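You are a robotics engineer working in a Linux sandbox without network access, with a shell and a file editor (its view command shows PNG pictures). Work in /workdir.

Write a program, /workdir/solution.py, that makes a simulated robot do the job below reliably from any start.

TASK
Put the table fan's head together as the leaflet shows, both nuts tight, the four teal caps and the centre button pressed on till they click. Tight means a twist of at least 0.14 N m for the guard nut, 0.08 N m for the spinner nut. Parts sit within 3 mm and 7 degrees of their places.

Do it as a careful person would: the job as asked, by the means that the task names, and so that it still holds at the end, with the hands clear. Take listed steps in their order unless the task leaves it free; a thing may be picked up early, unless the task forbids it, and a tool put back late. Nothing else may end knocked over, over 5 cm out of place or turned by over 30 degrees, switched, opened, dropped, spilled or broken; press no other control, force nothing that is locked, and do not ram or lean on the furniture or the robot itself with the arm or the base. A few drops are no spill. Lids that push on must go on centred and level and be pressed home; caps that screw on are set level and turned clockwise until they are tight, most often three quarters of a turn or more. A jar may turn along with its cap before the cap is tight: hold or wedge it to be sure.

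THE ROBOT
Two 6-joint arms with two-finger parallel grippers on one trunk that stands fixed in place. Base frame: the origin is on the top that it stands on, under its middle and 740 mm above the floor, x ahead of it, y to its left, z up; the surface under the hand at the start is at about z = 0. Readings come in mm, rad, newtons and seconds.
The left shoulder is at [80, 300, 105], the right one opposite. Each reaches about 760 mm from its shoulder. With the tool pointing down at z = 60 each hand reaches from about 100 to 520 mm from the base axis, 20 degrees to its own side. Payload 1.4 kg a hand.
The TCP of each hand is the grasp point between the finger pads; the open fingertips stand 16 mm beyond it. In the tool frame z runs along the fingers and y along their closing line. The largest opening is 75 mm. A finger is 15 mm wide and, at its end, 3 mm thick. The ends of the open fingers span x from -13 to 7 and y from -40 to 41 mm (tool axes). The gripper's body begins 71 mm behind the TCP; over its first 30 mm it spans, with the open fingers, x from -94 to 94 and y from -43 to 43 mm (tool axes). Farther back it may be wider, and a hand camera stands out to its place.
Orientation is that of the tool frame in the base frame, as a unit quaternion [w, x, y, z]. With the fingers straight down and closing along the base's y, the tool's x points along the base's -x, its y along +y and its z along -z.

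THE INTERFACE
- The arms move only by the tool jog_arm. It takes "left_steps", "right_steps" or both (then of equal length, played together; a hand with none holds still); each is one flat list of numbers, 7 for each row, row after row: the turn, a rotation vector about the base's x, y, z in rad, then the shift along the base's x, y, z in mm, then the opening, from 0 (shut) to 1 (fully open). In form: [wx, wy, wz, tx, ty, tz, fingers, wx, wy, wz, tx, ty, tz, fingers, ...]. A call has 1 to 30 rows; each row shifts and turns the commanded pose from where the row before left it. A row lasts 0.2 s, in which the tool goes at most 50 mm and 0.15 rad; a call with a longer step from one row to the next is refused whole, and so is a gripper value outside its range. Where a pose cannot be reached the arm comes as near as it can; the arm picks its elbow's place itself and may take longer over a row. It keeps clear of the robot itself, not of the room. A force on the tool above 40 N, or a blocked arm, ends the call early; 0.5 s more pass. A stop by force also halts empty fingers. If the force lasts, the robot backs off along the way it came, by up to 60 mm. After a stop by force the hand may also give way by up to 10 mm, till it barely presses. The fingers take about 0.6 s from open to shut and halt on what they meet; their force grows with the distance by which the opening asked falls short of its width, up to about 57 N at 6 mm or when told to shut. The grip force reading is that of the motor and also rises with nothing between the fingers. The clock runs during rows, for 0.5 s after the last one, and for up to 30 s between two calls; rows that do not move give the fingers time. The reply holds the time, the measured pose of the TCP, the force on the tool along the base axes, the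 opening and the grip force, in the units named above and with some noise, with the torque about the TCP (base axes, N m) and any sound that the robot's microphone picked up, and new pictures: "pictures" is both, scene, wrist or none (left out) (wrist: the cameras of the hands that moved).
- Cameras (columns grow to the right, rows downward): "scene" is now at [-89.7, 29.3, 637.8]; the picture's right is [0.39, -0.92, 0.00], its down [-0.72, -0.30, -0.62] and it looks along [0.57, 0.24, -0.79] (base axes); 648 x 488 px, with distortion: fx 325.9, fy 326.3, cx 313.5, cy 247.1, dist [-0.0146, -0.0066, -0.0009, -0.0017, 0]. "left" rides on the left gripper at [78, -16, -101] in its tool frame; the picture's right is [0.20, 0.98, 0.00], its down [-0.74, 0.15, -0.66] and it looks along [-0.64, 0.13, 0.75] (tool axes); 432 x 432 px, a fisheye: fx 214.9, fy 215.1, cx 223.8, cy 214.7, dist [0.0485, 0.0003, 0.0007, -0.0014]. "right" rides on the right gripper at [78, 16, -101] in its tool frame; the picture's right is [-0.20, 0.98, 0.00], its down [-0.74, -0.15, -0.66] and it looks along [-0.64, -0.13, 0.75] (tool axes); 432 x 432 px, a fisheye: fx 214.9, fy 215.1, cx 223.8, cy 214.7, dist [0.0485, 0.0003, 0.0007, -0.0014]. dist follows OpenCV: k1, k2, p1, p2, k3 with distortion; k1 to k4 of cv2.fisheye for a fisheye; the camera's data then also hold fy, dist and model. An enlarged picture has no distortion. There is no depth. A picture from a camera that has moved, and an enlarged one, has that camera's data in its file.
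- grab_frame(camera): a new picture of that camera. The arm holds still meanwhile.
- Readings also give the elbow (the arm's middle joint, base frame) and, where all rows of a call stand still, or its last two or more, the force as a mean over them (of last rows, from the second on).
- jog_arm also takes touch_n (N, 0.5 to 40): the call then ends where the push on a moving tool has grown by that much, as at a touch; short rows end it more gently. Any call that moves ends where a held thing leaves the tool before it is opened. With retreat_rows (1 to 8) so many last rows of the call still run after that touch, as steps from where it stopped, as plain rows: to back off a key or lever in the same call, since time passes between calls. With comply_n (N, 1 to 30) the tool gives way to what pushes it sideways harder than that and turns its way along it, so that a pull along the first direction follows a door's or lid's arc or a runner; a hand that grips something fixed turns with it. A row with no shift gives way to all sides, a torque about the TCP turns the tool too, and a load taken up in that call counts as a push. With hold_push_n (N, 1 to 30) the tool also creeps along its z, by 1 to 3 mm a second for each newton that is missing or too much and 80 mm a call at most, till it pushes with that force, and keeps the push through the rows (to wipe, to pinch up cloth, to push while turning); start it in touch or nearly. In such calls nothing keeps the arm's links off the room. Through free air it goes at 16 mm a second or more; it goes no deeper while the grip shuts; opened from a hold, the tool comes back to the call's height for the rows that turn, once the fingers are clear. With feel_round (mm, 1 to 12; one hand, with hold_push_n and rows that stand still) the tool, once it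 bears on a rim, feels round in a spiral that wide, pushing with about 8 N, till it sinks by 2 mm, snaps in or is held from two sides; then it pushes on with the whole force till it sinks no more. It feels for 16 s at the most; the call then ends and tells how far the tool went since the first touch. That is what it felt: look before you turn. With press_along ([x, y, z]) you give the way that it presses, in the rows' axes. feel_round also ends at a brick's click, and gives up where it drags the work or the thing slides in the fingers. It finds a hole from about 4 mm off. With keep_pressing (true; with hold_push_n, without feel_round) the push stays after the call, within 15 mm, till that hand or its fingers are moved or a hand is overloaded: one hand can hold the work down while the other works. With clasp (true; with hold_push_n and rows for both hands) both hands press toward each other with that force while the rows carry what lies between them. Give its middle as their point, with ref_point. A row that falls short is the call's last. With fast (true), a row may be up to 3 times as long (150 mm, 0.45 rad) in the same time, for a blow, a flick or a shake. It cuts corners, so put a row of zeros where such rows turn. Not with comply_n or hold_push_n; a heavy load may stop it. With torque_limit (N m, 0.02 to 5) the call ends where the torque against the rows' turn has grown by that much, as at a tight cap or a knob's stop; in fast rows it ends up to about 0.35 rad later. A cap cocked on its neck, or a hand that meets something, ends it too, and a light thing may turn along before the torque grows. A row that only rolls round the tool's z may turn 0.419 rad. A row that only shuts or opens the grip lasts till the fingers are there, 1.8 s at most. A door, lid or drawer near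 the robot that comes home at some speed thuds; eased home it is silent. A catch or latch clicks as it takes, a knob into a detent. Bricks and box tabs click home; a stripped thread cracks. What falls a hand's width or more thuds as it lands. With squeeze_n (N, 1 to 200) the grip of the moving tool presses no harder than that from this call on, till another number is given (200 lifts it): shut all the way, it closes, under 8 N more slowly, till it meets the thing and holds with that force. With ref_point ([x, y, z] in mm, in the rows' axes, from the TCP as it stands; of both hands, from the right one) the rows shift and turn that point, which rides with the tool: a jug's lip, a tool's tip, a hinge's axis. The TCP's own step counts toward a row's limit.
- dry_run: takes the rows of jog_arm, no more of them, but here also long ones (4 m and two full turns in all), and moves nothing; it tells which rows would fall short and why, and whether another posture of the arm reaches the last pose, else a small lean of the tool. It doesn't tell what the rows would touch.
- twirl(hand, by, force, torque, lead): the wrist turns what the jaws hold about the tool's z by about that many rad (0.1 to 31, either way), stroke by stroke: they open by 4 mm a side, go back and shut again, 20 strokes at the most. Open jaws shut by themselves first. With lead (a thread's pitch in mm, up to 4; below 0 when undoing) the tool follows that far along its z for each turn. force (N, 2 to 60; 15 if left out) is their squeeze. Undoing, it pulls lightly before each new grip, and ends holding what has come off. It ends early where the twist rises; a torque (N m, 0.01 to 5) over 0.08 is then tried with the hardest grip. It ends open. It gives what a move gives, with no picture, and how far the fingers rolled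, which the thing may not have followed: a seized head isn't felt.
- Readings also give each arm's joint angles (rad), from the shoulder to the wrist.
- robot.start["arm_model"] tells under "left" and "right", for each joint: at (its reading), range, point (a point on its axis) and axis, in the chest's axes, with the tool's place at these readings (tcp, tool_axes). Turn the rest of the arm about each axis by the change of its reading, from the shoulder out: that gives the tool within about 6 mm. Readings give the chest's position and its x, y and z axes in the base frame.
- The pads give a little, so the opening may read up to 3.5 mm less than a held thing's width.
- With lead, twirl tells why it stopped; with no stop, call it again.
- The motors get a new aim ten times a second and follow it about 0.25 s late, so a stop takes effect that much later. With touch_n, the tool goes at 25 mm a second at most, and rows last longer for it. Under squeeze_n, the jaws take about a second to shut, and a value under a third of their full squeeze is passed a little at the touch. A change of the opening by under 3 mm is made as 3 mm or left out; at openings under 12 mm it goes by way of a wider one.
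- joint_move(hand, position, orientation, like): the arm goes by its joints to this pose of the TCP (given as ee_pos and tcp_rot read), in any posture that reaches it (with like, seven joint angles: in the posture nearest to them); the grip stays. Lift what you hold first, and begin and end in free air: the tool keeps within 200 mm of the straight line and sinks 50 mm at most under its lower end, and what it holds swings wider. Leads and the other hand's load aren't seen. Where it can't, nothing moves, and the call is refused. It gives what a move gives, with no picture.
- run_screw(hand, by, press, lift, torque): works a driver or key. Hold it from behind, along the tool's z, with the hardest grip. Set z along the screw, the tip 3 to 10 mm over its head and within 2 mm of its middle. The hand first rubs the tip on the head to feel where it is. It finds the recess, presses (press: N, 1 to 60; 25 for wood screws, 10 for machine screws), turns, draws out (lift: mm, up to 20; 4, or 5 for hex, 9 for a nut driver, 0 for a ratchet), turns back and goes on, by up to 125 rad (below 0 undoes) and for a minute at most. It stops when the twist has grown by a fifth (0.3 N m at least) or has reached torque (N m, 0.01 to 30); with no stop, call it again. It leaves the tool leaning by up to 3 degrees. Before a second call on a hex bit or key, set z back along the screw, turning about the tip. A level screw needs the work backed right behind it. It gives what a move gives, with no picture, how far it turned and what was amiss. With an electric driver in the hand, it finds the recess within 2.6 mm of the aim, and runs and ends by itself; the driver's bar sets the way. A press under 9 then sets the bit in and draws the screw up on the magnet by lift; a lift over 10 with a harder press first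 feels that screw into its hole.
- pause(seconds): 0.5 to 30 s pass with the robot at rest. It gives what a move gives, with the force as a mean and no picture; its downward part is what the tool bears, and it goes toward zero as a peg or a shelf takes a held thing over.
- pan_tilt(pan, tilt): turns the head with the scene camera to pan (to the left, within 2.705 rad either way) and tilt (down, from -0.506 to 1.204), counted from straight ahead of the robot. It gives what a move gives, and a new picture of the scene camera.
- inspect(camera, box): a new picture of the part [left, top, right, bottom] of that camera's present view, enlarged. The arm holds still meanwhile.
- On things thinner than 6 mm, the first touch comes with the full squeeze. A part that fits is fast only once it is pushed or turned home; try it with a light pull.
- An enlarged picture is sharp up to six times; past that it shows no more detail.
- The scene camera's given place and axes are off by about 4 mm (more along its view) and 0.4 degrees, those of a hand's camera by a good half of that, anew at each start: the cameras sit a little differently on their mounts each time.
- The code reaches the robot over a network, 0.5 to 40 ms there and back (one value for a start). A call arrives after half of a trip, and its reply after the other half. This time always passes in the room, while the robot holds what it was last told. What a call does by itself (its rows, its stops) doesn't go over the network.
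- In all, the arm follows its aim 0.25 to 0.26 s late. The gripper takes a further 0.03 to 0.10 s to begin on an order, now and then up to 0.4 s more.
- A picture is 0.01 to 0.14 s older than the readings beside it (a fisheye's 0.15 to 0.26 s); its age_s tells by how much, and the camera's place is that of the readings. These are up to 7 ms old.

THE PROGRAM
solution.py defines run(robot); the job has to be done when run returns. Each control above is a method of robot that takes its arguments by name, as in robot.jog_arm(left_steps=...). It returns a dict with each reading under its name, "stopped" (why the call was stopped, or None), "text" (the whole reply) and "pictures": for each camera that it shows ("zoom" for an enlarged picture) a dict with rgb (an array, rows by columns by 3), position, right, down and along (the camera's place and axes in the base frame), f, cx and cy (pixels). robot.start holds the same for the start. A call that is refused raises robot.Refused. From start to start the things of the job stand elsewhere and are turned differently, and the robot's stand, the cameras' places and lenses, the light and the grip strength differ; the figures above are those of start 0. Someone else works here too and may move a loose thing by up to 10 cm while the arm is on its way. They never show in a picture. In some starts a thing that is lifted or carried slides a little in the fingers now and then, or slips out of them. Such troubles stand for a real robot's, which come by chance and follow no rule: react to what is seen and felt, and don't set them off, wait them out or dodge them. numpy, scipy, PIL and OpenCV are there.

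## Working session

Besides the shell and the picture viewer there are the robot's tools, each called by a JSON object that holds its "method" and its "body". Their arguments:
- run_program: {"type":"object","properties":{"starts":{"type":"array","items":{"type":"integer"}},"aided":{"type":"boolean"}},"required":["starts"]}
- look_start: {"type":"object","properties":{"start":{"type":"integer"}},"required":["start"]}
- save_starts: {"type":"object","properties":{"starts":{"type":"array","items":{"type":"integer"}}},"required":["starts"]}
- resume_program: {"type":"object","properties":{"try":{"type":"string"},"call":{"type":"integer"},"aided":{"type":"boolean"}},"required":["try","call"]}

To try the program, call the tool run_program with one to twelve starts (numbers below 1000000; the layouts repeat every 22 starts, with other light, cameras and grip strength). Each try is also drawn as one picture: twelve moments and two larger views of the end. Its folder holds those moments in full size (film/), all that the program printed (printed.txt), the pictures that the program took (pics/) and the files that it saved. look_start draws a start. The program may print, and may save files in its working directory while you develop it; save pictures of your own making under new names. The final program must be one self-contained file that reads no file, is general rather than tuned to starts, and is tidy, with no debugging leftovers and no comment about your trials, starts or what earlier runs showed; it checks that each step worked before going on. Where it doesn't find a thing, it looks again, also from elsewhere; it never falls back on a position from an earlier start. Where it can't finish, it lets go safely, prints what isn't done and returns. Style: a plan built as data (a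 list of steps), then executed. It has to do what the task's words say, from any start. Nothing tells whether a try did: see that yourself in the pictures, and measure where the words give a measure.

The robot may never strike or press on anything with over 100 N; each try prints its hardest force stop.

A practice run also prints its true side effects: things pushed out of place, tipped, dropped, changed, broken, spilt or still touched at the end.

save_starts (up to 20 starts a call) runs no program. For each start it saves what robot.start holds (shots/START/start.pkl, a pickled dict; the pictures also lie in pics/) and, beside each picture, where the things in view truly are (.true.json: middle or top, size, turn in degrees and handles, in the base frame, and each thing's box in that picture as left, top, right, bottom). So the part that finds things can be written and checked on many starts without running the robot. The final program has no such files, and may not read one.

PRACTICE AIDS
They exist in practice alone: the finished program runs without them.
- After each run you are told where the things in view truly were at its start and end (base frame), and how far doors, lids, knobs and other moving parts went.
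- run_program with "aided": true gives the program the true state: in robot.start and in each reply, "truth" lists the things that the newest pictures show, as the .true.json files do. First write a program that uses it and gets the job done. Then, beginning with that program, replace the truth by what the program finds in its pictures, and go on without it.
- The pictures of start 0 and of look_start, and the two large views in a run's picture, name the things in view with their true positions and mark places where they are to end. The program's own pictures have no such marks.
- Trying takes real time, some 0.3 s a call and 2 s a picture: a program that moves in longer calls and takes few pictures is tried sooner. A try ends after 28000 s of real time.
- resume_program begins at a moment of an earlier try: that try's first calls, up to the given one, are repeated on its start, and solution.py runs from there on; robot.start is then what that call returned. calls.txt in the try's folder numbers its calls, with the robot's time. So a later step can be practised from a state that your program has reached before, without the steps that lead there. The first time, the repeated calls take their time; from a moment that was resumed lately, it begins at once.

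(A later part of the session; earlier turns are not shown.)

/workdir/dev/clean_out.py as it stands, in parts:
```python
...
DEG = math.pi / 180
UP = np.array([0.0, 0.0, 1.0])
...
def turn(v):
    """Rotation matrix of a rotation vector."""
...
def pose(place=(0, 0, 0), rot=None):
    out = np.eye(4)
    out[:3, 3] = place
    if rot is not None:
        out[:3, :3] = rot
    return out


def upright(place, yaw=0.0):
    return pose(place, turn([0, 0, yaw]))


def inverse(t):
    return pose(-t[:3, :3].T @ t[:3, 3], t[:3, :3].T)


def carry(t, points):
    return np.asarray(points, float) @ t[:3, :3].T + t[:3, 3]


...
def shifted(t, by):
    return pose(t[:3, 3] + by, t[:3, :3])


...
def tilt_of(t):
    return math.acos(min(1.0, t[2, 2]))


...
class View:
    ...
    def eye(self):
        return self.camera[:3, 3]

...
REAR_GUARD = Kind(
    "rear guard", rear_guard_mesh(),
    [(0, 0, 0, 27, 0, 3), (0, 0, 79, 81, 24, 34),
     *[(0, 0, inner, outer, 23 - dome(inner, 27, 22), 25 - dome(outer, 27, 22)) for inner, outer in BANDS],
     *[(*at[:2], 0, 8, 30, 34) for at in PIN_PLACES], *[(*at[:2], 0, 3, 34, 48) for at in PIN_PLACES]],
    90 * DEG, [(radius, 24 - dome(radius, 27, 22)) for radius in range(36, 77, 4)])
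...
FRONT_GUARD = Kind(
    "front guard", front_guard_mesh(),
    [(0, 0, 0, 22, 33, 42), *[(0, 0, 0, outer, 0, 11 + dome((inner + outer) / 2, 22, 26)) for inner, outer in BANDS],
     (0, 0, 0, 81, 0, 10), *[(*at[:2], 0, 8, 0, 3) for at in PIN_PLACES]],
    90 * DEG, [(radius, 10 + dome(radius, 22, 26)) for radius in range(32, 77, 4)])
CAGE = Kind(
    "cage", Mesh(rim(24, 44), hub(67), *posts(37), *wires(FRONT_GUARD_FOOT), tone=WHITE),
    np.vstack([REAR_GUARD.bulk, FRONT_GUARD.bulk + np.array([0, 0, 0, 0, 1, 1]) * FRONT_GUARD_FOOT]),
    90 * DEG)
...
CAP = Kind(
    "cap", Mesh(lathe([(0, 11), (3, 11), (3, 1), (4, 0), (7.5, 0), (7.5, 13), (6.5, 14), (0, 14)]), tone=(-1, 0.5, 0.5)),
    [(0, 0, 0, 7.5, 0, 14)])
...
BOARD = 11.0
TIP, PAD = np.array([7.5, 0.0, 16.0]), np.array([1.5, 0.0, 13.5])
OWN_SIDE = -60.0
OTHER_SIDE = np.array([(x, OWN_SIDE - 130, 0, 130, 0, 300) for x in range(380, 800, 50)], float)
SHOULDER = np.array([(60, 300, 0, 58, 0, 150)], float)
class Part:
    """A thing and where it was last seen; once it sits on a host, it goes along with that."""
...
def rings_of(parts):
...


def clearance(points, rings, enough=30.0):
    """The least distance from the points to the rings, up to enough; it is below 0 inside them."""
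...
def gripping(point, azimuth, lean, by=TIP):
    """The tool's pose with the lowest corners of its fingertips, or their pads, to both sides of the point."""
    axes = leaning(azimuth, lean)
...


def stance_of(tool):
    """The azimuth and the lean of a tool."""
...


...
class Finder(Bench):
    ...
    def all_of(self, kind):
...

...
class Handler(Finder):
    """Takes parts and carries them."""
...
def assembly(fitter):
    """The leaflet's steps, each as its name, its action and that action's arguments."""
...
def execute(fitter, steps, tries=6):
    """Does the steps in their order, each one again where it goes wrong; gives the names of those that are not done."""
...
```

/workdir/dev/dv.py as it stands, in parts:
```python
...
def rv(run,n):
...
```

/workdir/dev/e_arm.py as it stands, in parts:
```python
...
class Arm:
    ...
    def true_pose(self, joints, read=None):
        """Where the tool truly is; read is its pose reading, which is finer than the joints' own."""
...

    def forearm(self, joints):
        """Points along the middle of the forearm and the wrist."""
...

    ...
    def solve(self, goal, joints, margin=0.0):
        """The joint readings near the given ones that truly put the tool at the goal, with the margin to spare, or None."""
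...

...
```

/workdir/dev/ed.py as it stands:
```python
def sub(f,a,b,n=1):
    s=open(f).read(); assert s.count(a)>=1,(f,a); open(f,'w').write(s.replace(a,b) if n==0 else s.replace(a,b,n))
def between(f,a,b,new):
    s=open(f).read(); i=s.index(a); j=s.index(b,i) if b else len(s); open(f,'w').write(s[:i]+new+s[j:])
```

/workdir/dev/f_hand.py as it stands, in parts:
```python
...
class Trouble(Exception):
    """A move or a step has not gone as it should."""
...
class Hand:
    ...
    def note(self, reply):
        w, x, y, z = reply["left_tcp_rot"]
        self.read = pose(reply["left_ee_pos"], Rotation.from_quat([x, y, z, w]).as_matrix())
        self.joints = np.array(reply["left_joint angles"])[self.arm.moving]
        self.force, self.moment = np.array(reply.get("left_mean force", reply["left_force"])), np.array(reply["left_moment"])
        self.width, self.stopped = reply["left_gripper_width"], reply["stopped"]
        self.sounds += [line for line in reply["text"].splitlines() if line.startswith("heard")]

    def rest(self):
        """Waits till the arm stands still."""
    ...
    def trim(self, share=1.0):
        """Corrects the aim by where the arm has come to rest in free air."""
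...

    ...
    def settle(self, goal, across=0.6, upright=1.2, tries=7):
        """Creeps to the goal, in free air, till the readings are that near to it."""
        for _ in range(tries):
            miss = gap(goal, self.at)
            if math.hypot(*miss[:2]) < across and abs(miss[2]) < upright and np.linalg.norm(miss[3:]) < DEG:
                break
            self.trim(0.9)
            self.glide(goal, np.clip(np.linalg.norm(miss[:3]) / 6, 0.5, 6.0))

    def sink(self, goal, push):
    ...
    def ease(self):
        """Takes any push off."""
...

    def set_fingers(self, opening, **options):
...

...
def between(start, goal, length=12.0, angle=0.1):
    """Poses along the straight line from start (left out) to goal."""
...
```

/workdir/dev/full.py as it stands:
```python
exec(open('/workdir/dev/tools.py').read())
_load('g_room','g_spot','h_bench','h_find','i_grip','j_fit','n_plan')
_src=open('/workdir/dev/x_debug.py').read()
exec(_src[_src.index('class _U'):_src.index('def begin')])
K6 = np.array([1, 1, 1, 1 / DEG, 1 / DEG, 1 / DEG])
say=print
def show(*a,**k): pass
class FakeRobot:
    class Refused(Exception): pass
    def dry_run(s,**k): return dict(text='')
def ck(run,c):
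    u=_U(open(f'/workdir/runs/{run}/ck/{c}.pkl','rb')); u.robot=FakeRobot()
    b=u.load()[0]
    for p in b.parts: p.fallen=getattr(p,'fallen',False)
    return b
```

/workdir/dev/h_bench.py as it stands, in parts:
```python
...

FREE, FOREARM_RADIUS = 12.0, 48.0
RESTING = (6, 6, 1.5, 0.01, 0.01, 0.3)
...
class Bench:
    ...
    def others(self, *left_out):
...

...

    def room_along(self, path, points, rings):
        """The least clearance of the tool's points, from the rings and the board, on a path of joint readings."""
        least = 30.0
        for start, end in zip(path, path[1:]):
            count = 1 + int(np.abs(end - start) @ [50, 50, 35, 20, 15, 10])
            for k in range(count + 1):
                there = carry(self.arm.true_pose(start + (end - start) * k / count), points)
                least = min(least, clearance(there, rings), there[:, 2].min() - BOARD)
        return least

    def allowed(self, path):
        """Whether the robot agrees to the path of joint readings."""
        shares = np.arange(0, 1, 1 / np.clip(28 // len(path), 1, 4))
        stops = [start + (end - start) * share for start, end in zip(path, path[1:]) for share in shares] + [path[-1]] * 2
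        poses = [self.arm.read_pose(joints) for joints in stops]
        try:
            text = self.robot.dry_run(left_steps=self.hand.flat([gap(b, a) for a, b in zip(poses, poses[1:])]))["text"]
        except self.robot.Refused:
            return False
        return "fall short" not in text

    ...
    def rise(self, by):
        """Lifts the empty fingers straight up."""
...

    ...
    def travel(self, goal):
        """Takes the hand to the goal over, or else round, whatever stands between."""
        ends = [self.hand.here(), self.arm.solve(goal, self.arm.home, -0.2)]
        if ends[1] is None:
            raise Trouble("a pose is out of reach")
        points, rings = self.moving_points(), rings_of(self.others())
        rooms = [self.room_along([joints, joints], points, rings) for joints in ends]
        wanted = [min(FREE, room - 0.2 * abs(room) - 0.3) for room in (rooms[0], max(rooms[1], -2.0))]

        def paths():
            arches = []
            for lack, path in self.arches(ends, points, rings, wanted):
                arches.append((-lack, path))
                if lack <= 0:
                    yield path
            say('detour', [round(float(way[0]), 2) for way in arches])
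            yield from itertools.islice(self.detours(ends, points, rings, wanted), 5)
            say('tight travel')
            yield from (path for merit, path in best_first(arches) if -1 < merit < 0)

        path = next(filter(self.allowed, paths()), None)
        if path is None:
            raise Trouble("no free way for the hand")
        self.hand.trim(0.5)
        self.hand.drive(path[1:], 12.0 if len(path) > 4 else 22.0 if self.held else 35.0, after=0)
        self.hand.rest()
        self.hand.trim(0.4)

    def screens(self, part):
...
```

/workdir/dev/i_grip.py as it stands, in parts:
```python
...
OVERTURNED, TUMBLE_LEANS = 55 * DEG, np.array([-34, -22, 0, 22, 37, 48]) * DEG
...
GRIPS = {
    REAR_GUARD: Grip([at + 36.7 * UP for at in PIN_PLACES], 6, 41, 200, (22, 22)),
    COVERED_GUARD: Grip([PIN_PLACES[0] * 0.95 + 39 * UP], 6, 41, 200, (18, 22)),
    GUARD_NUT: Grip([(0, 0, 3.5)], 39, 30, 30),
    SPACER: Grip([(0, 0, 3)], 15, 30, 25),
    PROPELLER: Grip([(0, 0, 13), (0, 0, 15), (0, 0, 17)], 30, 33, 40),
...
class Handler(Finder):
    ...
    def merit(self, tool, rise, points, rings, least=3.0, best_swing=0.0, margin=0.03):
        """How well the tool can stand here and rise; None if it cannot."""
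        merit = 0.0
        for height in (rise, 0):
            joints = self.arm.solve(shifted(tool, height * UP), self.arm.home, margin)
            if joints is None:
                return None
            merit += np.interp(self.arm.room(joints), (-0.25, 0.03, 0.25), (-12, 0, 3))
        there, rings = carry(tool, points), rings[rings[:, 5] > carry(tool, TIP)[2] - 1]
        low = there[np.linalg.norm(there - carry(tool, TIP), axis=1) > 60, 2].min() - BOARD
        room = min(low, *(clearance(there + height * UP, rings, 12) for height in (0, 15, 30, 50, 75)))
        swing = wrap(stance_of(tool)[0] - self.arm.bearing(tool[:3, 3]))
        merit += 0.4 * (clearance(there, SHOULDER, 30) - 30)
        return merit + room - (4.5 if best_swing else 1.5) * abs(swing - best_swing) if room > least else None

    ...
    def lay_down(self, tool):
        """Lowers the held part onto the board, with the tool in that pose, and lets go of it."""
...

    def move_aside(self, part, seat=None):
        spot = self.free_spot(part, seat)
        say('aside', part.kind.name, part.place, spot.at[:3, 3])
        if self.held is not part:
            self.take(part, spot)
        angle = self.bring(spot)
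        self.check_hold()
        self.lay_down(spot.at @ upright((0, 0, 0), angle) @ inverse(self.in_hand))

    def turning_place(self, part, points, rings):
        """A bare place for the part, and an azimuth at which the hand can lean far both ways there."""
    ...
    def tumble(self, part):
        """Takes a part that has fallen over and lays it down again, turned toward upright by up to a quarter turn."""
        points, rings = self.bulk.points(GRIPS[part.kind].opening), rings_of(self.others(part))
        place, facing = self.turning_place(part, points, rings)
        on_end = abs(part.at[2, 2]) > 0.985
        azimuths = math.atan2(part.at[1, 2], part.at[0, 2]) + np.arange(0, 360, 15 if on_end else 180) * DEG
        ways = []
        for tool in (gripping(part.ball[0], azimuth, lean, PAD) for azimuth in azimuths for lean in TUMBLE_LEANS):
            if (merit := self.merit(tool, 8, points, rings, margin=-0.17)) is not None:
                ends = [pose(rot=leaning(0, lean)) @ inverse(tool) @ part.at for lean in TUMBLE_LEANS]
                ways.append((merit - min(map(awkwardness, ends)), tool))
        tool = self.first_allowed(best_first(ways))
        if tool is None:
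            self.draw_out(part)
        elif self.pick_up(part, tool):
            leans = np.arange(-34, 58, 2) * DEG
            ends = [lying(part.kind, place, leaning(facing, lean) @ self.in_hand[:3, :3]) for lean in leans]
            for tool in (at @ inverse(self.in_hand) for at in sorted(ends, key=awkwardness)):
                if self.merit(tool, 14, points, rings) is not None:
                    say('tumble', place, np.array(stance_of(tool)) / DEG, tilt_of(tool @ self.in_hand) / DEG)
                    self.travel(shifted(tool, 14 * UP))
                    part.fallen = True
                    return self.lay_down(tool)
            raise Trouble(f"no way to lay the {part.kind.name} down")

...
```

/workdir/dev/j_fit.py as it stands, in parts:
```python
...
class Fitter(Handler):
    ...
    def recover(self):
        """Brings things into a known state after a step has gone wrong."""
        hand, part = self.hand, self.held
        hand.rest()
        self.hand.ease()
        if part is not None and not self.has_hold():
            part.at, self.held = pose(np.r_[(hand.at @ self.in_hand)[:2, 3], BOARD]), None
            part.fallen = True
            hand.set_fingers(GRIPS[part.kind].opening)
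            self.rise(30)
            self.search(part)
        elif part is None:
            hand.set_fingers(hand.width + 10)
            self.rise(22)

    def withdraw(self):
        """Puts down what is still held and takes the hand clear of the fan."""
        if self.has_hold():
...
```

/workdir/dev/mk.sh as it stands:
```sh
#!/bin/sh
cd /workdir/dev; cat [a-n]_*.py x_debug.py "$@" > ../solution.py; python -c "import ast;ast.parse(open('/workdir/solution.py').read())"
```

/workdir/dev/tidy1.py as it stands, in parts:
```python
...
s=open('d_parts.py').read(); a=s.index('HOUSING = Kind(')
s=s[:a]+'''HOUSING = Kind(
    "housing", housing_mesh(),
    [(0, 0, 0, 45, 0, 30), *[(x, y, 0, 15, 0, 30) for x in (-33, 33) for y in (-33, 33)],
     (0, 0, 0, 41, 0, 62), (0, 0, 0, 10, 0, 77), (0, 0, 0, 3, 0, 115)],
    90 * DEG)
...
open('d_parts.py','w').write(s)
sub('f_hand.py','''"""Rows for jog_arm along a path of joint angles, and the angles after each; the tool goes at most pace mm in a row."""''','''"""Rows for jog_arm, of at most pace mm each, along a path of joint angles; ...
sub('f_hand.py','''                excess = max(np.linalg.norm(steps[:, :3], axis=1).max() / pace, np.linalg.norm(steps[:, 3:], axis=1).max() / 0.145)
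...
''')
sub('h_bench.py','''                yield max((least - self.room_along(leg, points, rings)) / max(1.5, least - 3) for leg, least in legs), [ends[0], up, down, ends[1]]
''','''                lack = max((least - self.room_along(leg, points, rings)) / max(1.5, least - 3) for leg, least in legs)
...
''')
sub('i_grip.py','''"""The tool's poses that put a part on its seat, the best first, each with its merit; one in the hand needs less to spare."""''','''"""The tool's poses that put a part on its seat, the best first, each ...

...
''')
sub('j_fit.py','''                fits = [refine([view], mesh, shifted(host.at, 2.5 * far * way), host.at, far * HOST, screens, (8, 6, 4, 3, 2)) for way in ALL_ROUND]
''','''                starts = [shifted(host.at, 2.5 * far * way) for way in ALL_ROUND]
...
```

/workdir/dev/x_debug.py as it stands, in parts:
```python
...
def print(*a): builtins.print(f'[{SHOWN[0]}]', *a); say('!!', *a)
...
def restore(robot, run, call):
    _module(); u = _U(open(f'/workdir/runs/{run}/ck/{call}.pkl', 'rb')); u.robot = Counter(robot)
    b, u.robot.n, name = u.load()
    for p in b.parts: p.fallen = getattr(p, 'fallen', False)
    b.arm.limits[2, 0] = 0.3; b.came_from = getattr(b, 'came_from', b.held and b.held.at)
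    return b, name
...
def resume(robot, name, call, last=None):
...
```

```bash
cd /workdir/dev; python - <<'E'
from ed import *
between('h_bench.py','    def room_along','    def allowed','''    def forearm_room(self, joints, rings):
        return clearance(self.arm.forearm(joints), rings, 30 + FOREARM_RADIUS) - FOREARM_RADIUS

    def room_along(self, path, points, rings):
        """The least clearance of the tool's points and the forearm, from the rings and the board, on a path of joints."""
        least = 30.0
        for start, end in zip(path, path[1:]):
            for joints in np.linspace(start, end, 2 + int(np.abs(end - start) @ [50, 50, 35, 20, 15, 10])):
                there = carry(self.arm.true_pose(joints), points)
                least = min(least, clearance(there, rings), there[:, 2].min() - BOARD, self.forearm_room(joints, rings))
        return least

''')
sub('i_grip.py','''            if joints is None:
                return None
            merit += np.interp''','''            if joints is None or self.forearm_room(joints, rings) < FREE:
                return None
            merit += np.interp''')
sub('i_grip.py','''                    self.travel(shifted(tool, 14 * UP))
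                    part.fallen = True
                    return self.lay_down(tool)
''','''                    return self.lay_down_fallen(tool)
''')
sub('i_grip.py','''    def move_aside(self''','''    def lay_down_fallen(self, tool):
        """Carries the held part to that pose of the tool and lays it down there, though it is not upright."""
        self.travel(shifted(tool, 14 * UP))
        self.held.fallen = True
        self.lay_down(tool)

    def move_aside(self''')
sub('j_fit.py','''        elif part is None:
            hand.set_fingers(hand.width + 10)
            self.rise(22)
''','''        elif part is None:
            hand.set_fingers(hand.width + 10)
            self.rise(22)
        elif tilt_of(self.came_from) > OVERTURNED:
            self.lay_down_fallen(self.came_from @ inverse(self.in_hand))
''')
sub('j_fit.py','''        hand.rest()
        self.hand.ease()
''','''        hand.rest()
        hand.ease()
''')
sub('f_hand.py','''        self.width, self.stopped = reply["left_gripper_width"], reply["stopped"]
''','''        self.width, self.stopped, self.leans = reply["left_gripper_width"], reply["stopped"], "leant on" in reply["text"]
''')
sub('f_hand.py','''                break
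            self.trim(0.9)
''','''                break
            if self.leans:
                raise Trouble("the arm leans on something")
            self.trim(0.9)
''')
E
cat > /tmp/t2.py <<'E'
exec(open('/workdir/dev/full.py').read())
import glob,time,re
say=lambda *a:None
# forearm room at all step starts, and ways with / without the forearm
rooms=[]
for r in sorted(glob.glob('/workdir/runs/072_*')):
    run=os.path.basename(r)
    for c in sorted(int(os.path.basename(f)[:-4]) for f in glob.glob(r+'/ck/*.pkl')):
        b=ck(run,c)
        if b.housing is None: continue
        rooms.append((round(b.forearm_room(b.hand.joints,rings_of(b.others())),1),run,c))
print(sorted(rooms)[:14])
b=ck('072_start234',660); part=b.held; b.held=None
part.at=pose((377.8,243,25.26),turn([math.pi,0,0])); part.fallen=True
points, rings = b.bulk.points(GRIPS[CAP].opening), rings_of(b.others(part))
t=time.time(); place,facing=b.turning_place(part,points,rings); print(place,facing/DEG,time.time()-t)
for lean in (-34,48):
    tool=gripping(place+7*UP,facing,lean*DEG,PAD); j=b.arm.solve(tool,b.arm.home); print(j,b.forearm_room(j,rings))
E
python /tmp/t2.py
```

```text
[(np.float64(-3.9), '072_start234', 689), (np.float64(-3.9), '072_start234', 692), (np.float64(-3.9), '072_start234', 694), (np.float64(-3.8), '072_start234', 704), (np.float64(-3.8), '072_start234', 706), (np.float64(-3.7), '072_start234', 696), (np.float64(-3.7), '072_start234', 698), (np.float64(-3.7), '072_start234', 700), (np.float64(-3.7), '072_start234', 702), (np.float64(-2.6), '072_start239', 653), (np.float64(2.9), '072_start236', 646), (np.float64(14.0), '072_start237', 684), (np.float64(14.3), '072_start238', 710), (np.float64(15.5), '072_start233', 649)]
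[378. 238.  11.] -101.01511449006864 0.3655679225921631
[ 0.58  0.52  1.79  1.15  2.07 -1.08] 12.250443025299305
[-0.12  0.46  1.77  1.31  0.74 -1.99] 30.0
```

```bash
cd /workdir/dev; cat > /tmp/t3.py <<'E'
exec(open('/workdir/dev/full.py').read())
for run,c in (('072_start239',653),('072_start236',646),('072_start237',684),('072_start238',710)):
    b=ck(run,c); P=b.arm.forearm(b.hand.joints); print(run,b.hand.tip,np.array(stance_of(b.hand.at))/DEG,b.hand.joints); print(P)
    print([ (p.kind.name, round(clearance(P,p.rings(),99),1)) for p in b.others() if clearance(P,p.rings(),99)<99], clearance(P,OTHER_SIDE,99), clearance(P,SHOULDER,99), 'bulk', clearance(carry(b.hand.at,b.bulk.points(20)),OTHER_SIDE,99))
E
python /tmp/t3.py
```

```text
072_start239 [563.74  45.66 135.28] [21.8 52. ] [0.65 0.83 0.7  0.94 2.33 0.81]
[[329.22 100.34 312.3 ]
 [377.84  64.37 330.21]
 [426.46  28.4  348.13]
 [456.24   6.42 328.47]
 [486.01 -15.56 308.81]]
[] 45.40914267905841 99 bulk 8.466778302766608
072_start236 [582.53  34.48 132.39] [12.14 51.74] [0.61 0.84 0.73 0.9  2.18 0.6 ]
[[335.38 104.15 309.55]
 [385.25  68.93 325.22]
 [435.13  33.7  340.89]
 [466.96  11.36 325.16]
 [498.78 -10.99 309.43]]
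[] 50.87375634661908 99 bulk 17.469885347096728
072_start237 [570.8   28.02 135.9 ] [ 8.44 46.61] [0.6  0.85 0.64 0.98 2.09 0.54]
[[337.54 107.72 317.1 ]
 [386.87  73.79 336.9 ]
 [436.2   39.87 356.69]
 [467.84  18.37 339.47]
 [499.48  -3.12 322.25]]
[] 62.01794918194275 99 bulk 29.5700249008502
072_start238 [567.45  33.83 142.01] [ 9.87 49.32] [0.61 0.77 0.78 0.86 2.15 0.55]
[[324.85 111.2  323.78]
 [374.98  76.28 339.42]
 [425.1   41.36 355.07]
 [457.08  19.57 338.93]
 [489.06  -2.22 322.8 ]]
[] 62.31905261768905 99 bulk 31.067023834781853
```

```bash
cd /workdir/dev; python - <<'E'
from ed import *
sub('h_bench.py','''        return clearance(self.arm.forearm(joints), rings, 30 + FOREARM_RADIUS) - FOREARM_RADIUS
''','''        """The clearance of the forearm and the wrist from the rings on the arm's own side."""
        return clearance(self.arm.forearm(joints), rings[rings[:, 1] > OWN_SIDE], 30 + FOREARM_RADIUS) - FOREARM_RADIUS
''')
sub('x_debug.py',"    b.arm.limits[2, 0] = 0.3;","    b.hand.leans = False; b.arm.limits[2, 0] = 0.3;")
E
python /tmp/t2.py; cat > x6.py <<'E'

JOBS = [('072_start234', 660, None)]
def run(robot):
    for name, call, last in JOBS:
        line = open(f'/workdir/runs/{name}/calls.txt').read().split('\n')[call - 1].split()
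        if abs(float(line[1]) - robot.start['t']) < 0.3:
            try: return resume(robot, name, call, last)
            except Exception: return print(traceback.format_exc()[-900:])
    print('no job', robot.start['t'])
E
sed -n '/^def resume/,$p' x_debug.py | head -3; grep -n "== press cap 2" ../runs/072_start234/log.txt | head -3
```

```text
[(np.float64(-3.9), '072_start234', 689), (np.float64(-3.9), '072_start234', 692), (np.float64(-3.9), '072_start234', 694), (np.float64(-3.8), '072_start234', 704), (np.float64(-3.8), '072_start234', 706), (np.float64(-3.7), '072_start234', 696), (np.float64(-3.7), '072_start234', 698), (np.float64(-3.7), '072_start234', 700), (np.float64(-3.7), '072_start234', 702), (30.0, '072_start226', 7), (30.0, '072_start226', 45), (30.0, '072_start226', 77), (30.0, '072_start226', 106), (30.0, '072_start226', 203)]
[378. 238.  11.] -101.01511449006864 0.3672926425933838
[ 0.58  0.52  1.79  1.15  2.07 -1.08] 12.250443025299305
[-0.12  0.46  1.77  1.31  0.74 -1.99] 30.0
def resume(robot, name, call, last=None):
    b, step = restore(robot, name, call)
    steps = preparation(b); names = [s[0] for s in steps]
360:[194] == press cap 2 on call 646 t1004 wall1614 cpu105
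370:[197] == press cap 2 on call 660 t1024 wall1643 cpu112
388:[205] == press cap 2 on call 689 t1063 wall1725 cpu117
```

```bash
cd /workdir/dev; sed -i 's/FREE, FOREARM_RADIUS = 12.0, 48.0/FREE, FOREARM_RADIUS = 12.0, 56.0/' h_bench.py; python /tmp/t2.py | tail -3; cat > x6.py <<'E'

_lay = Handler.lay_down
def lay_down(self, tool):
    if not hasattr(self, 'once'):
        self.once = 1; raise Trouble('injected')
    _lay(self, tool)
Handler.lay_down = lay_down
def run(robot):
    try:
        b, step = restore(robot, '072_start234', 660)
        part = b.held; b.recover()
        cage = b.all_of(CAGE)[0]; cage.kind = REAR_GUARD; b.parts.append(Part(FRONT_GUARD, np.eye(4))); steps = assembly(b); b.parts.pop(); cage.kind = CAGE
        k = [s[0] for s in steps].index(step); steps[k][2].part = part
        print(execute(b, steps[k:k + 1]))
        execute(b, [("withdraw", b.withdraw)])
    except Exception: print(traceback.format_exc()[-900:])
E
sh mk.sh x6.py
```

```text
[352. 248.  11.] -100.07848456319273 0.31663942337036133
[ 0.6   0.44  1.91  1.12  2.06 -1.04] 26.762879261511927
[-0.17  0.38  1.89  1.29  0.75 -2.03] 30.0
```

{"method": "resume_program", "body": {"try": "072_start234", "call": 660}}

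```text
start 234: the program ran to its end; ended at 1393 s after 274 calls; force stops 0; side effects: none; picture: runs/073_start234/film.png
truly, at the start (base frame, mm): rear guard middle [775.0, 83.0, 35.0], turned 180.0 degrees; shaft spacer middle [535.0, 260.0, 24.0], turned -180.0 degrees; fan propeller middle [642.0, 231.0, 21.0], turned 180.0 degrees; front guard middle [289.0, 111.0, 32.0], turned -168.0 degrees; guard nut middle [519.0, 205.0, 17.0], turned -178.0 degrees; spinner nut middle [423.0, 133.0, 20.0], turned 27.0 degrees; guard cap middle [385.0, 253.0, 18.0], turned -20.0 degrees; guard cap middle [435.0, 175.0, 18.0], turned -64.0 degrees; guard cap middle [305.0, 237.0, 18.0], turned 3.0 degrees; guard cap middle [434.0, 224.0, 18.0], turned 157.0 degrees; centre button middle [161.0, 91.0, 18.0], turned -2.0 degrees; fan job board middle [510.0, 145.0, 21.0], turned 180.0 degrees; fan housing middle [510.0, 100.0, 69.0], turned 180.0 degrees; fan head leaflet middle [583.0, -147.0, 133.0], turned -177.0 degrees
truly, at the end (base frame, mm): rear guard middle [510.0, 100.0, 97.0], turned -178.0 degrees; fan propeller middle [509.0, 104.0, 108.0], turned 165.0 degrees; front guard middle [511.0, 100.0, 128.0], turned -178.0 degrees; spinner nut middle [510.0, 100.0, 127.0], turned 120.0 degrees; guard cap middle [340.0, 242.0, 18.0], turned 169.0 degrees; guard cap middle [407.0, 288.0, 18.0], turned -46.0 degrees; guard cap middle [577.0, 38.0, 117.0], turned 28.0 degrees; guard cap middle [434.0, 224.0, 18.0], turned 157.0 degrees; centre button middle [161.0, 91.0, 18.0], turned -2.0 degrees; fan head leaflet middle [583.0, -147.0, 133.0], turned -177.0 degrees; fan job board middle [510.0, 145.0, 21.0], turned 180.0 degrees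; fan housing middle [510.0, 100.0, 69.0], turned 180.0 degrees
[10] press cap 2 on: injected
[35] press cap 2 on: no way to take the cap
[51] press cap 2 on: no way to take the cap
[67] press cap 2 on: no way to take the cap
[83] press cap 2 on: no way to take the cap
[99] press cap 2 on: no way to take the cap
[99] ['press cap 2 on']
```

```bash
cd /workdir/runs; grep -v "host\|miss\| held\| push " 073_start234/log.txt | cut -c1-170 | head -90
```

```text
[1] spot cap 0.51 [418.34 251.31 11.00]
[2]  fallen cap ['11:0.06', '13:0.40', '48:0.16', '64:0.15', '86:0.17', '116:0.14', '135:0.16', '176:0.15'] 118 [436.99 232.98 22.52]
[3] spot cap 0.63 [370.00 244.00 11.00]
[4]  fallen cap ['0:0.61', '20:0.48', '39:0.47', '61:0.41', '90:0.36', '119:0.35', '143:0.64', '180:0.91'] 134 [373.92 242.80 27.02]
[5] == press cap 2 on call 670 t1031 wall1118 cpu3
[5] way merit -93.5 [-14.59 48.00] elbow 2.65 [371.87 243.32 13.89]
[6]  fallen cap ['2:0.74', '24:0.40', '39:0.30', '70:0.23', '90:0.49', '125:0.30', '141:0.54', '179:0.86'] 199 [377.25 242.50 25.19]
[8]  fallen cap ['3:0.50', '21:0.32', '42:0.22', '72:0.17', '90:0.53', '121:0.19', '137:0.27', '180:0.82'] 231 [377.17 242.86 24.58]
[9]  down t1044 tip [375.29 243.35 11.65] az-15.0 lean48.4 w26.0 g0.0 F [-0.20 0.00 -0.90] M [0.02 0.00 0.00]
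[9]  shut t1045 tip [375.61 243.16 11.62] az-15.1 lean48.6 w14.3 g25.7 F [0.46 -0.04 0.36] M [-0.03 0.03 -0.03]
[10] tumble [362.00 216.00 11.00] [-105.53 -34.00] 97.93897176649652
[10] !! press cap 2 on: injected
[10] == press cap 2 on call 685 t1053 wall1139 cpu5
[10]  put t1064 tip [376.80 242.07 11.44] az-15.1 lean48.4 w14.3 g25.5 F [-0.80 0.80 0.50] M [-0.02 -0.06 -0.03]
[10]  open t1065 tip [376.69 242.08 11.40] az-15.1 lean48.3 w21.1 g0.0 F [-0.51 0.28 0.58] M [0.01 -0.02 0.02]
[11]  fallen cap ['3:0.46', '20:0.33', '35:0.18', '71:0.23', '90:0.45', '117:0.24', '132:0.22', '179:0.82'] 230 [378.78 241.47 26.52]
[12] way merit -94.0 [-92.35 48.00] elbow 1.88 [378.94 243.64 13.39]
[13]  fallen cap ['2:0.82', '20:0.38', '44:0.33', '70:0.25', '90:0.47', '122:0.29', '142:0.52', '180:0.85'] 205 [377.20 243.27 26.01]
[15]  fallen cap ['3:0.51', '21:0.33', '38:0.21', '66:0.16', '91:0.48', '117:0.23', '139:0.22', '180:0.93'] 233 [377.29 242.82 25.08]
[16]  down t1079 tip [377.35 245.46 11.96] az-92.6 lean48.1 w26.4 g0.0 F [-0.10 -0.80 -0.30] M [-0.02 0.00 -0.01]
[16]  shut t1080 tip [377.20 245.18 11.86] az-92.6 lean48.3 w14.3 g25.6 F [-0.13 -0.57 0.59] M [-0.03 0.02 -0.02]
[17] tumble [352.00 248.00 11.00] [-100.08 -34.00] 97.97287950982111
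[17]  put t1091 tip [352.87 253.96 20.80] az-100.3 lean-34.3 w13.9 g24.9 F [0.00 0.10 1.60] M [0.00 0.02 0.01]
[17]  open t1092 tip [353.44 253.93 20.67] az-100.3 lean-34.1 w21.1 g0.1 F [0.41 -0.16 1.00] M [0.02 0.04 -0.01]
[18]  fallen cap ['3:0.22', '21:0.28', '48:0.24', '67:0.30', '93:0.63', '109:0.35', '135:0.22', '175:0.13'] 166 [357.76 245.16 23.32]
[19] way merit 10.5 [-10.47 48.00] elbow 2.71 [348.77 246.82 16.79]
[20]  fallen cap ['3:0.31', '19:0.57', '43:0.23', '65:0.25', '89:0.76', '103:0.22', '147:0.44', '176:0.29'] 183 [346.56 240.84 20.06]
[21] way merit 11.1 [82.66 -34.00] elbow 1.97 [346.64 241.46 21.49]
[22]  fallen cap ['7:0.21', '17:0.25', '44:0.30', '82:0.66', '90:0.89', '111:0.36', '133:0.24', '175:0.10'] 96 [351.03 240.92 19.16]
[24]  fallen cap ['3:0.22', '35:0.21', '44:0.28', '82:0.56', '83:0.51', '118:0.26', '129:0.25', '177:0.20'] 168 [359.51 246.69 20.91]
[25] way merit 17.9 [-10.52 48.00] elbow 2.71 [350.57 248.35 15.75]
[26]  fallen cap ['2:0.30', '19:0.60', '42:0.21', '62:0.24', '89:0.75', '115:0.24', '136:0.32', '177:0.32'] 193 [347.21 240.32 19.60]
[27] way merit 11.0 [81.82 -34.00] elbow 1.95 [347.30 240.94 21.02]
[28]  fallen cap ['1:0.21', '37:0.25', '49:0.33', '73:0.40', '88:0.51', '106:0.38', '136:0.26', '178:0.14'] 130 [359.59 247.32 22.99]
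[29] way merit 14.1 [-9.67 48.00] elbow 2.71 [350.56 248.86 17.11]
[30]  fallen cap ['2:0.30', '24:0.58', '38:0.28', '60:0.26', '90:0.88', '97:0.38', '147:0.41', '176:0.31'] 183 [351.24 239.83 18.27]
[31] way merit 10.5 [79.70 -34.00] elbow 1.91 [351.36 240.45 19.58]
[32]  fallen cap ['3:0.24', '35:0.23', '43:0.26', '79:0.64', '88:0.64', '107:0.31', '123:0.22', '176:0.16'] 147 [358.44 247.12 13.15]
[33] way merit 15.7 [-10.05 48.00] elbow 2.73 [349.55 248.70 8.37]
[34]  fallen cap ['9:0.46', '21:0.59', '42:0.21', '63:0.25', '90:0.84', '116:0.27', '138:0.36', '175:0.34'] 188 [351.26 240.16 18.39]
[35] !! press cap 2 on: no way to take the cap
[35] == press cap 2 on call 752 t1148 wall1238 cpu22
[35] way merit 10.5 [79.76 -34.00] elbow 1.91 [351.37 240.77 19.71]
[36]  fallen cap ['2:0.24', '27:0.25', '47:0.30', '70:0.46', '84:0.69', '109:0.29', '135:0.24', '177:0.14'] 130 [359.47 246.61 23.21]
[37] way merit 16.6 [-9.65 48.00] elbow 2.70 [350.48 248.14 17.79]
[38]  fallen cap ['2:0.31', '24:0.56', '40:0.26', '68:0.25', '90:0.86', '113:0.23', '146:0.39', '175:0.31'] 186 [350.82 240.13 18.43]
[39] way merit 10.5 [79.73 -34.00] elbow 1.91 [350.93 240.74 19.75]
[40]  fallen cap ['9:0.22', '28:0.24', '46:0.28', '68:0.43', '92:0.61', '110:0.35', '130:0.23', '173:0.16'] 156 [346.08 248.90 24.21]
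[41] way merit -69.8 [-9.88 0.00] elbow 1.80 [347.06 248.72 21.46]
[42]  fallen cap ['1:0.22', '23:0.25', '55:0.34', '90:0.78', '90:0.80', '117:0.50', '128:0.39', '177:0.21'] 181 [350.24 240.15 18.90]
[43] way merit 10.4 [79.59 -34.00] elbow 1.91 [350.35 240.77 20.19]
[44]  fallen cap ['3:0.22', '26:0.23', '45:0.29', '75:0.47', '84:0.69', '109:0.31', '130:0.23', '177:0.17'] 131 [359.33 246.33 23.17]
[45] way merit 17.0 [-10.11 48.00] elbow 2.70 [350.36 247.93 17.83]
[46]  fallen cap ['2:0.32', '22:0.51', '47:0.27', '64:0.25', '90:0.86', '118:0.25', '144:0.31', '176:0.31'] 187 [350.89 239.74 18.34]
[47] way merit 10.6 [79.79 -34.00] elbow 1.91 [351.00 240.36 19.67]
[48]  fallen cap ['3:0.23', '22:0.26', '42:0.26', '66:0.38', '88:0.66', '111:0.33', '134:0.25', '177:0.16'] 182 [359.65 247.32 20.02]
[49] way merit 14.1 [-9.86 48.00] elbow 2.71 [350.63 248.88 14.15]
[50]  fallen cap ['9:0.37', '23:0.50', '41:0.20', '63:0.27', '90:0.88', '117:0.23', '136:0.42', '177:0.30'] 184 [351.05 239.99 18.39]
[51] !! press cap 2 on: no way to take the cap
[51] == press cap 2 on call 796 t1206 wall1291 cpu35
[51] way merit 10.6 [79.75 -34.00] elbow 1.91 [351.16 240.60 19.71]
[52]  fallen cap ['5:0.22', '25:0.26', '50:0.27', '79:0.68', '88:0.69', '108:0.32', '127:0.24', '177:0.17'] 190 [360.02 246.06 25.66]
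[53] way merit 14.2 [-9.82 48.00] elbow 2.70 [351.00 247.62 19.81]
[54]  fallen cap ['2:0.32', '24:0.53', '40:0.27', '64:0.21', '90:0.87', '97:0.40', '134:0.38', '174:0.31'] 186 [350.63 239.99 18.56]
[55] way merit 10.6 [79.86 -34.00] elbow 1.91 [350.74 240.61 19.89]
[56]  fallen cap ['3:0.21', '23:0.24', '43:0.26', '70:0.45', '82:0.61', '110:0.32', '127:0.25', '177:0.15'] 152 [359.20 246.60 20.95]
[57] way merit 17.8 [-9.76 48.00] elbow 2.71 [350.24 248.14 15.82]
[58]  fallen cap ['2:0.28', '23:0.58', '43:0.23', '62:0.30', '90:0.82', '110:0.25', '135:0.38', '171:0.34'] 188 [351.08 239.65 18.15]
[59] way merit 10.6 [79.76 -34.00] elbow 1.91 [351.19 240.27 19.48]
[60]  fallen cap ['4:0.21', '25:0.26', '50:0.26', '77:0.46', '87:0.66', '107:0.35', '128:0.26', '176:0.17'] 134 [359.78 246.23 25.22]
[61] way merit 15.0 [-9.96 48.00] elbow 2.70 [350.78 247.81 19.51]
[62]  fallen cap ['2:0.32', '21:0.59', '40:0.28', '65:0.23', '90:0.85', '103:0.25', '145:0.40', '176:0.30'] 188 [350.83 239.67 18.47]
[63] way merit 10.6 [79.75 -34.00] elbow 1.91 [350.94 240.29 19.79]
[64]  fallen cap ['2:0.22', '25:0.24', '55:0.28', '79:0.69', '88:0.71', '107:0.34', '127:0.26', '178:0.18'] 191 [359.87 246.23 26.16]
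[65] way merit 14.0 [-9.90 48.00] elbow 2.70 [350.85 247.81 20.28]
[66]  fallen cap ['2:0.29', '24:0.58', '40:0.29', '63:0.27', '89:0.64', '103:0.25', '146:0.43', '176:0.31'] 191 [347.39 240.43 20.01]
[67] !! press cap 2 on: no way to take the cap
[67] == press cap 2 on call 840 t1266 wall1346 cpu47
[67] way merit 11.0 [81.87 -34.00] elbow 1.95 [347.48 241.05 21.42]
[68]  fallen cap ['3:0.25', '25:0.24', '43:0.30', '79:0.44', '89:0.63', '110:0.38', '132:0.23', '179:0.14'] 185 [359.63 247.13 23.92]
[69] way merit 13.4 [-9.70 48.00] elbow 2.70 [350.60 248.67 17.92]
[70]  fallen cap ['3:0.33', '23:0.50', '51:0.24', '61:0.25', '90:0.86', '96:0.44', '148:0.55', '176:0.32'] 183 [350.97 240.12 18.34]
[71] way merit 10.5 [79.81 -34.00] elbow 1.91 [351.08 240.74 19.65]
[72]  fallen cap ['3:0.21', '21:0.24', '51:0.27', '66:0.36', '82:0.61', '110:0.31', '137:0.23', '177:0.15'] 152 [358.90 246.57 19.93]
[73] way merit 17.8 [-9.84 48.00] elbow 2.71 [349.96 248.13 14.82]
[74]  fallen cap ['2:0.27', '24:0.66', '41:0.23', '71:0.26', '90:0.87', '105:0.22', '148:0.42', '173:0.31'] 187 [351.03 239.78 18.33]
[75] way merit 10.5 [79.60 -34.00] elbow 1.91 [351.14 240.40 19.65]
[76]  fallen cap ['5:0.23', '21:0.24', '50:0.27', '76:0.49', '81:0.58', '104:0.37', '131:0.23', '177:0.16'] 151 [358.86 246.64 18.94]
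[77] way merit 17.2 [-9.98 48.00] elbow 2.72 [349.93 248.21 13.93]
[78]  fallen cap ['9:0.35', '24:0.66', '52:0.22', '62:0.26', '90:0.88', '116:0.27', '151:0.46', '172:0.33'] 189 [351.18 239.89 18.47]
```

```bash
cd /workdir; python dev/dv.py 073_start234 5 0.8 17-26
```

```text
(no output)
```

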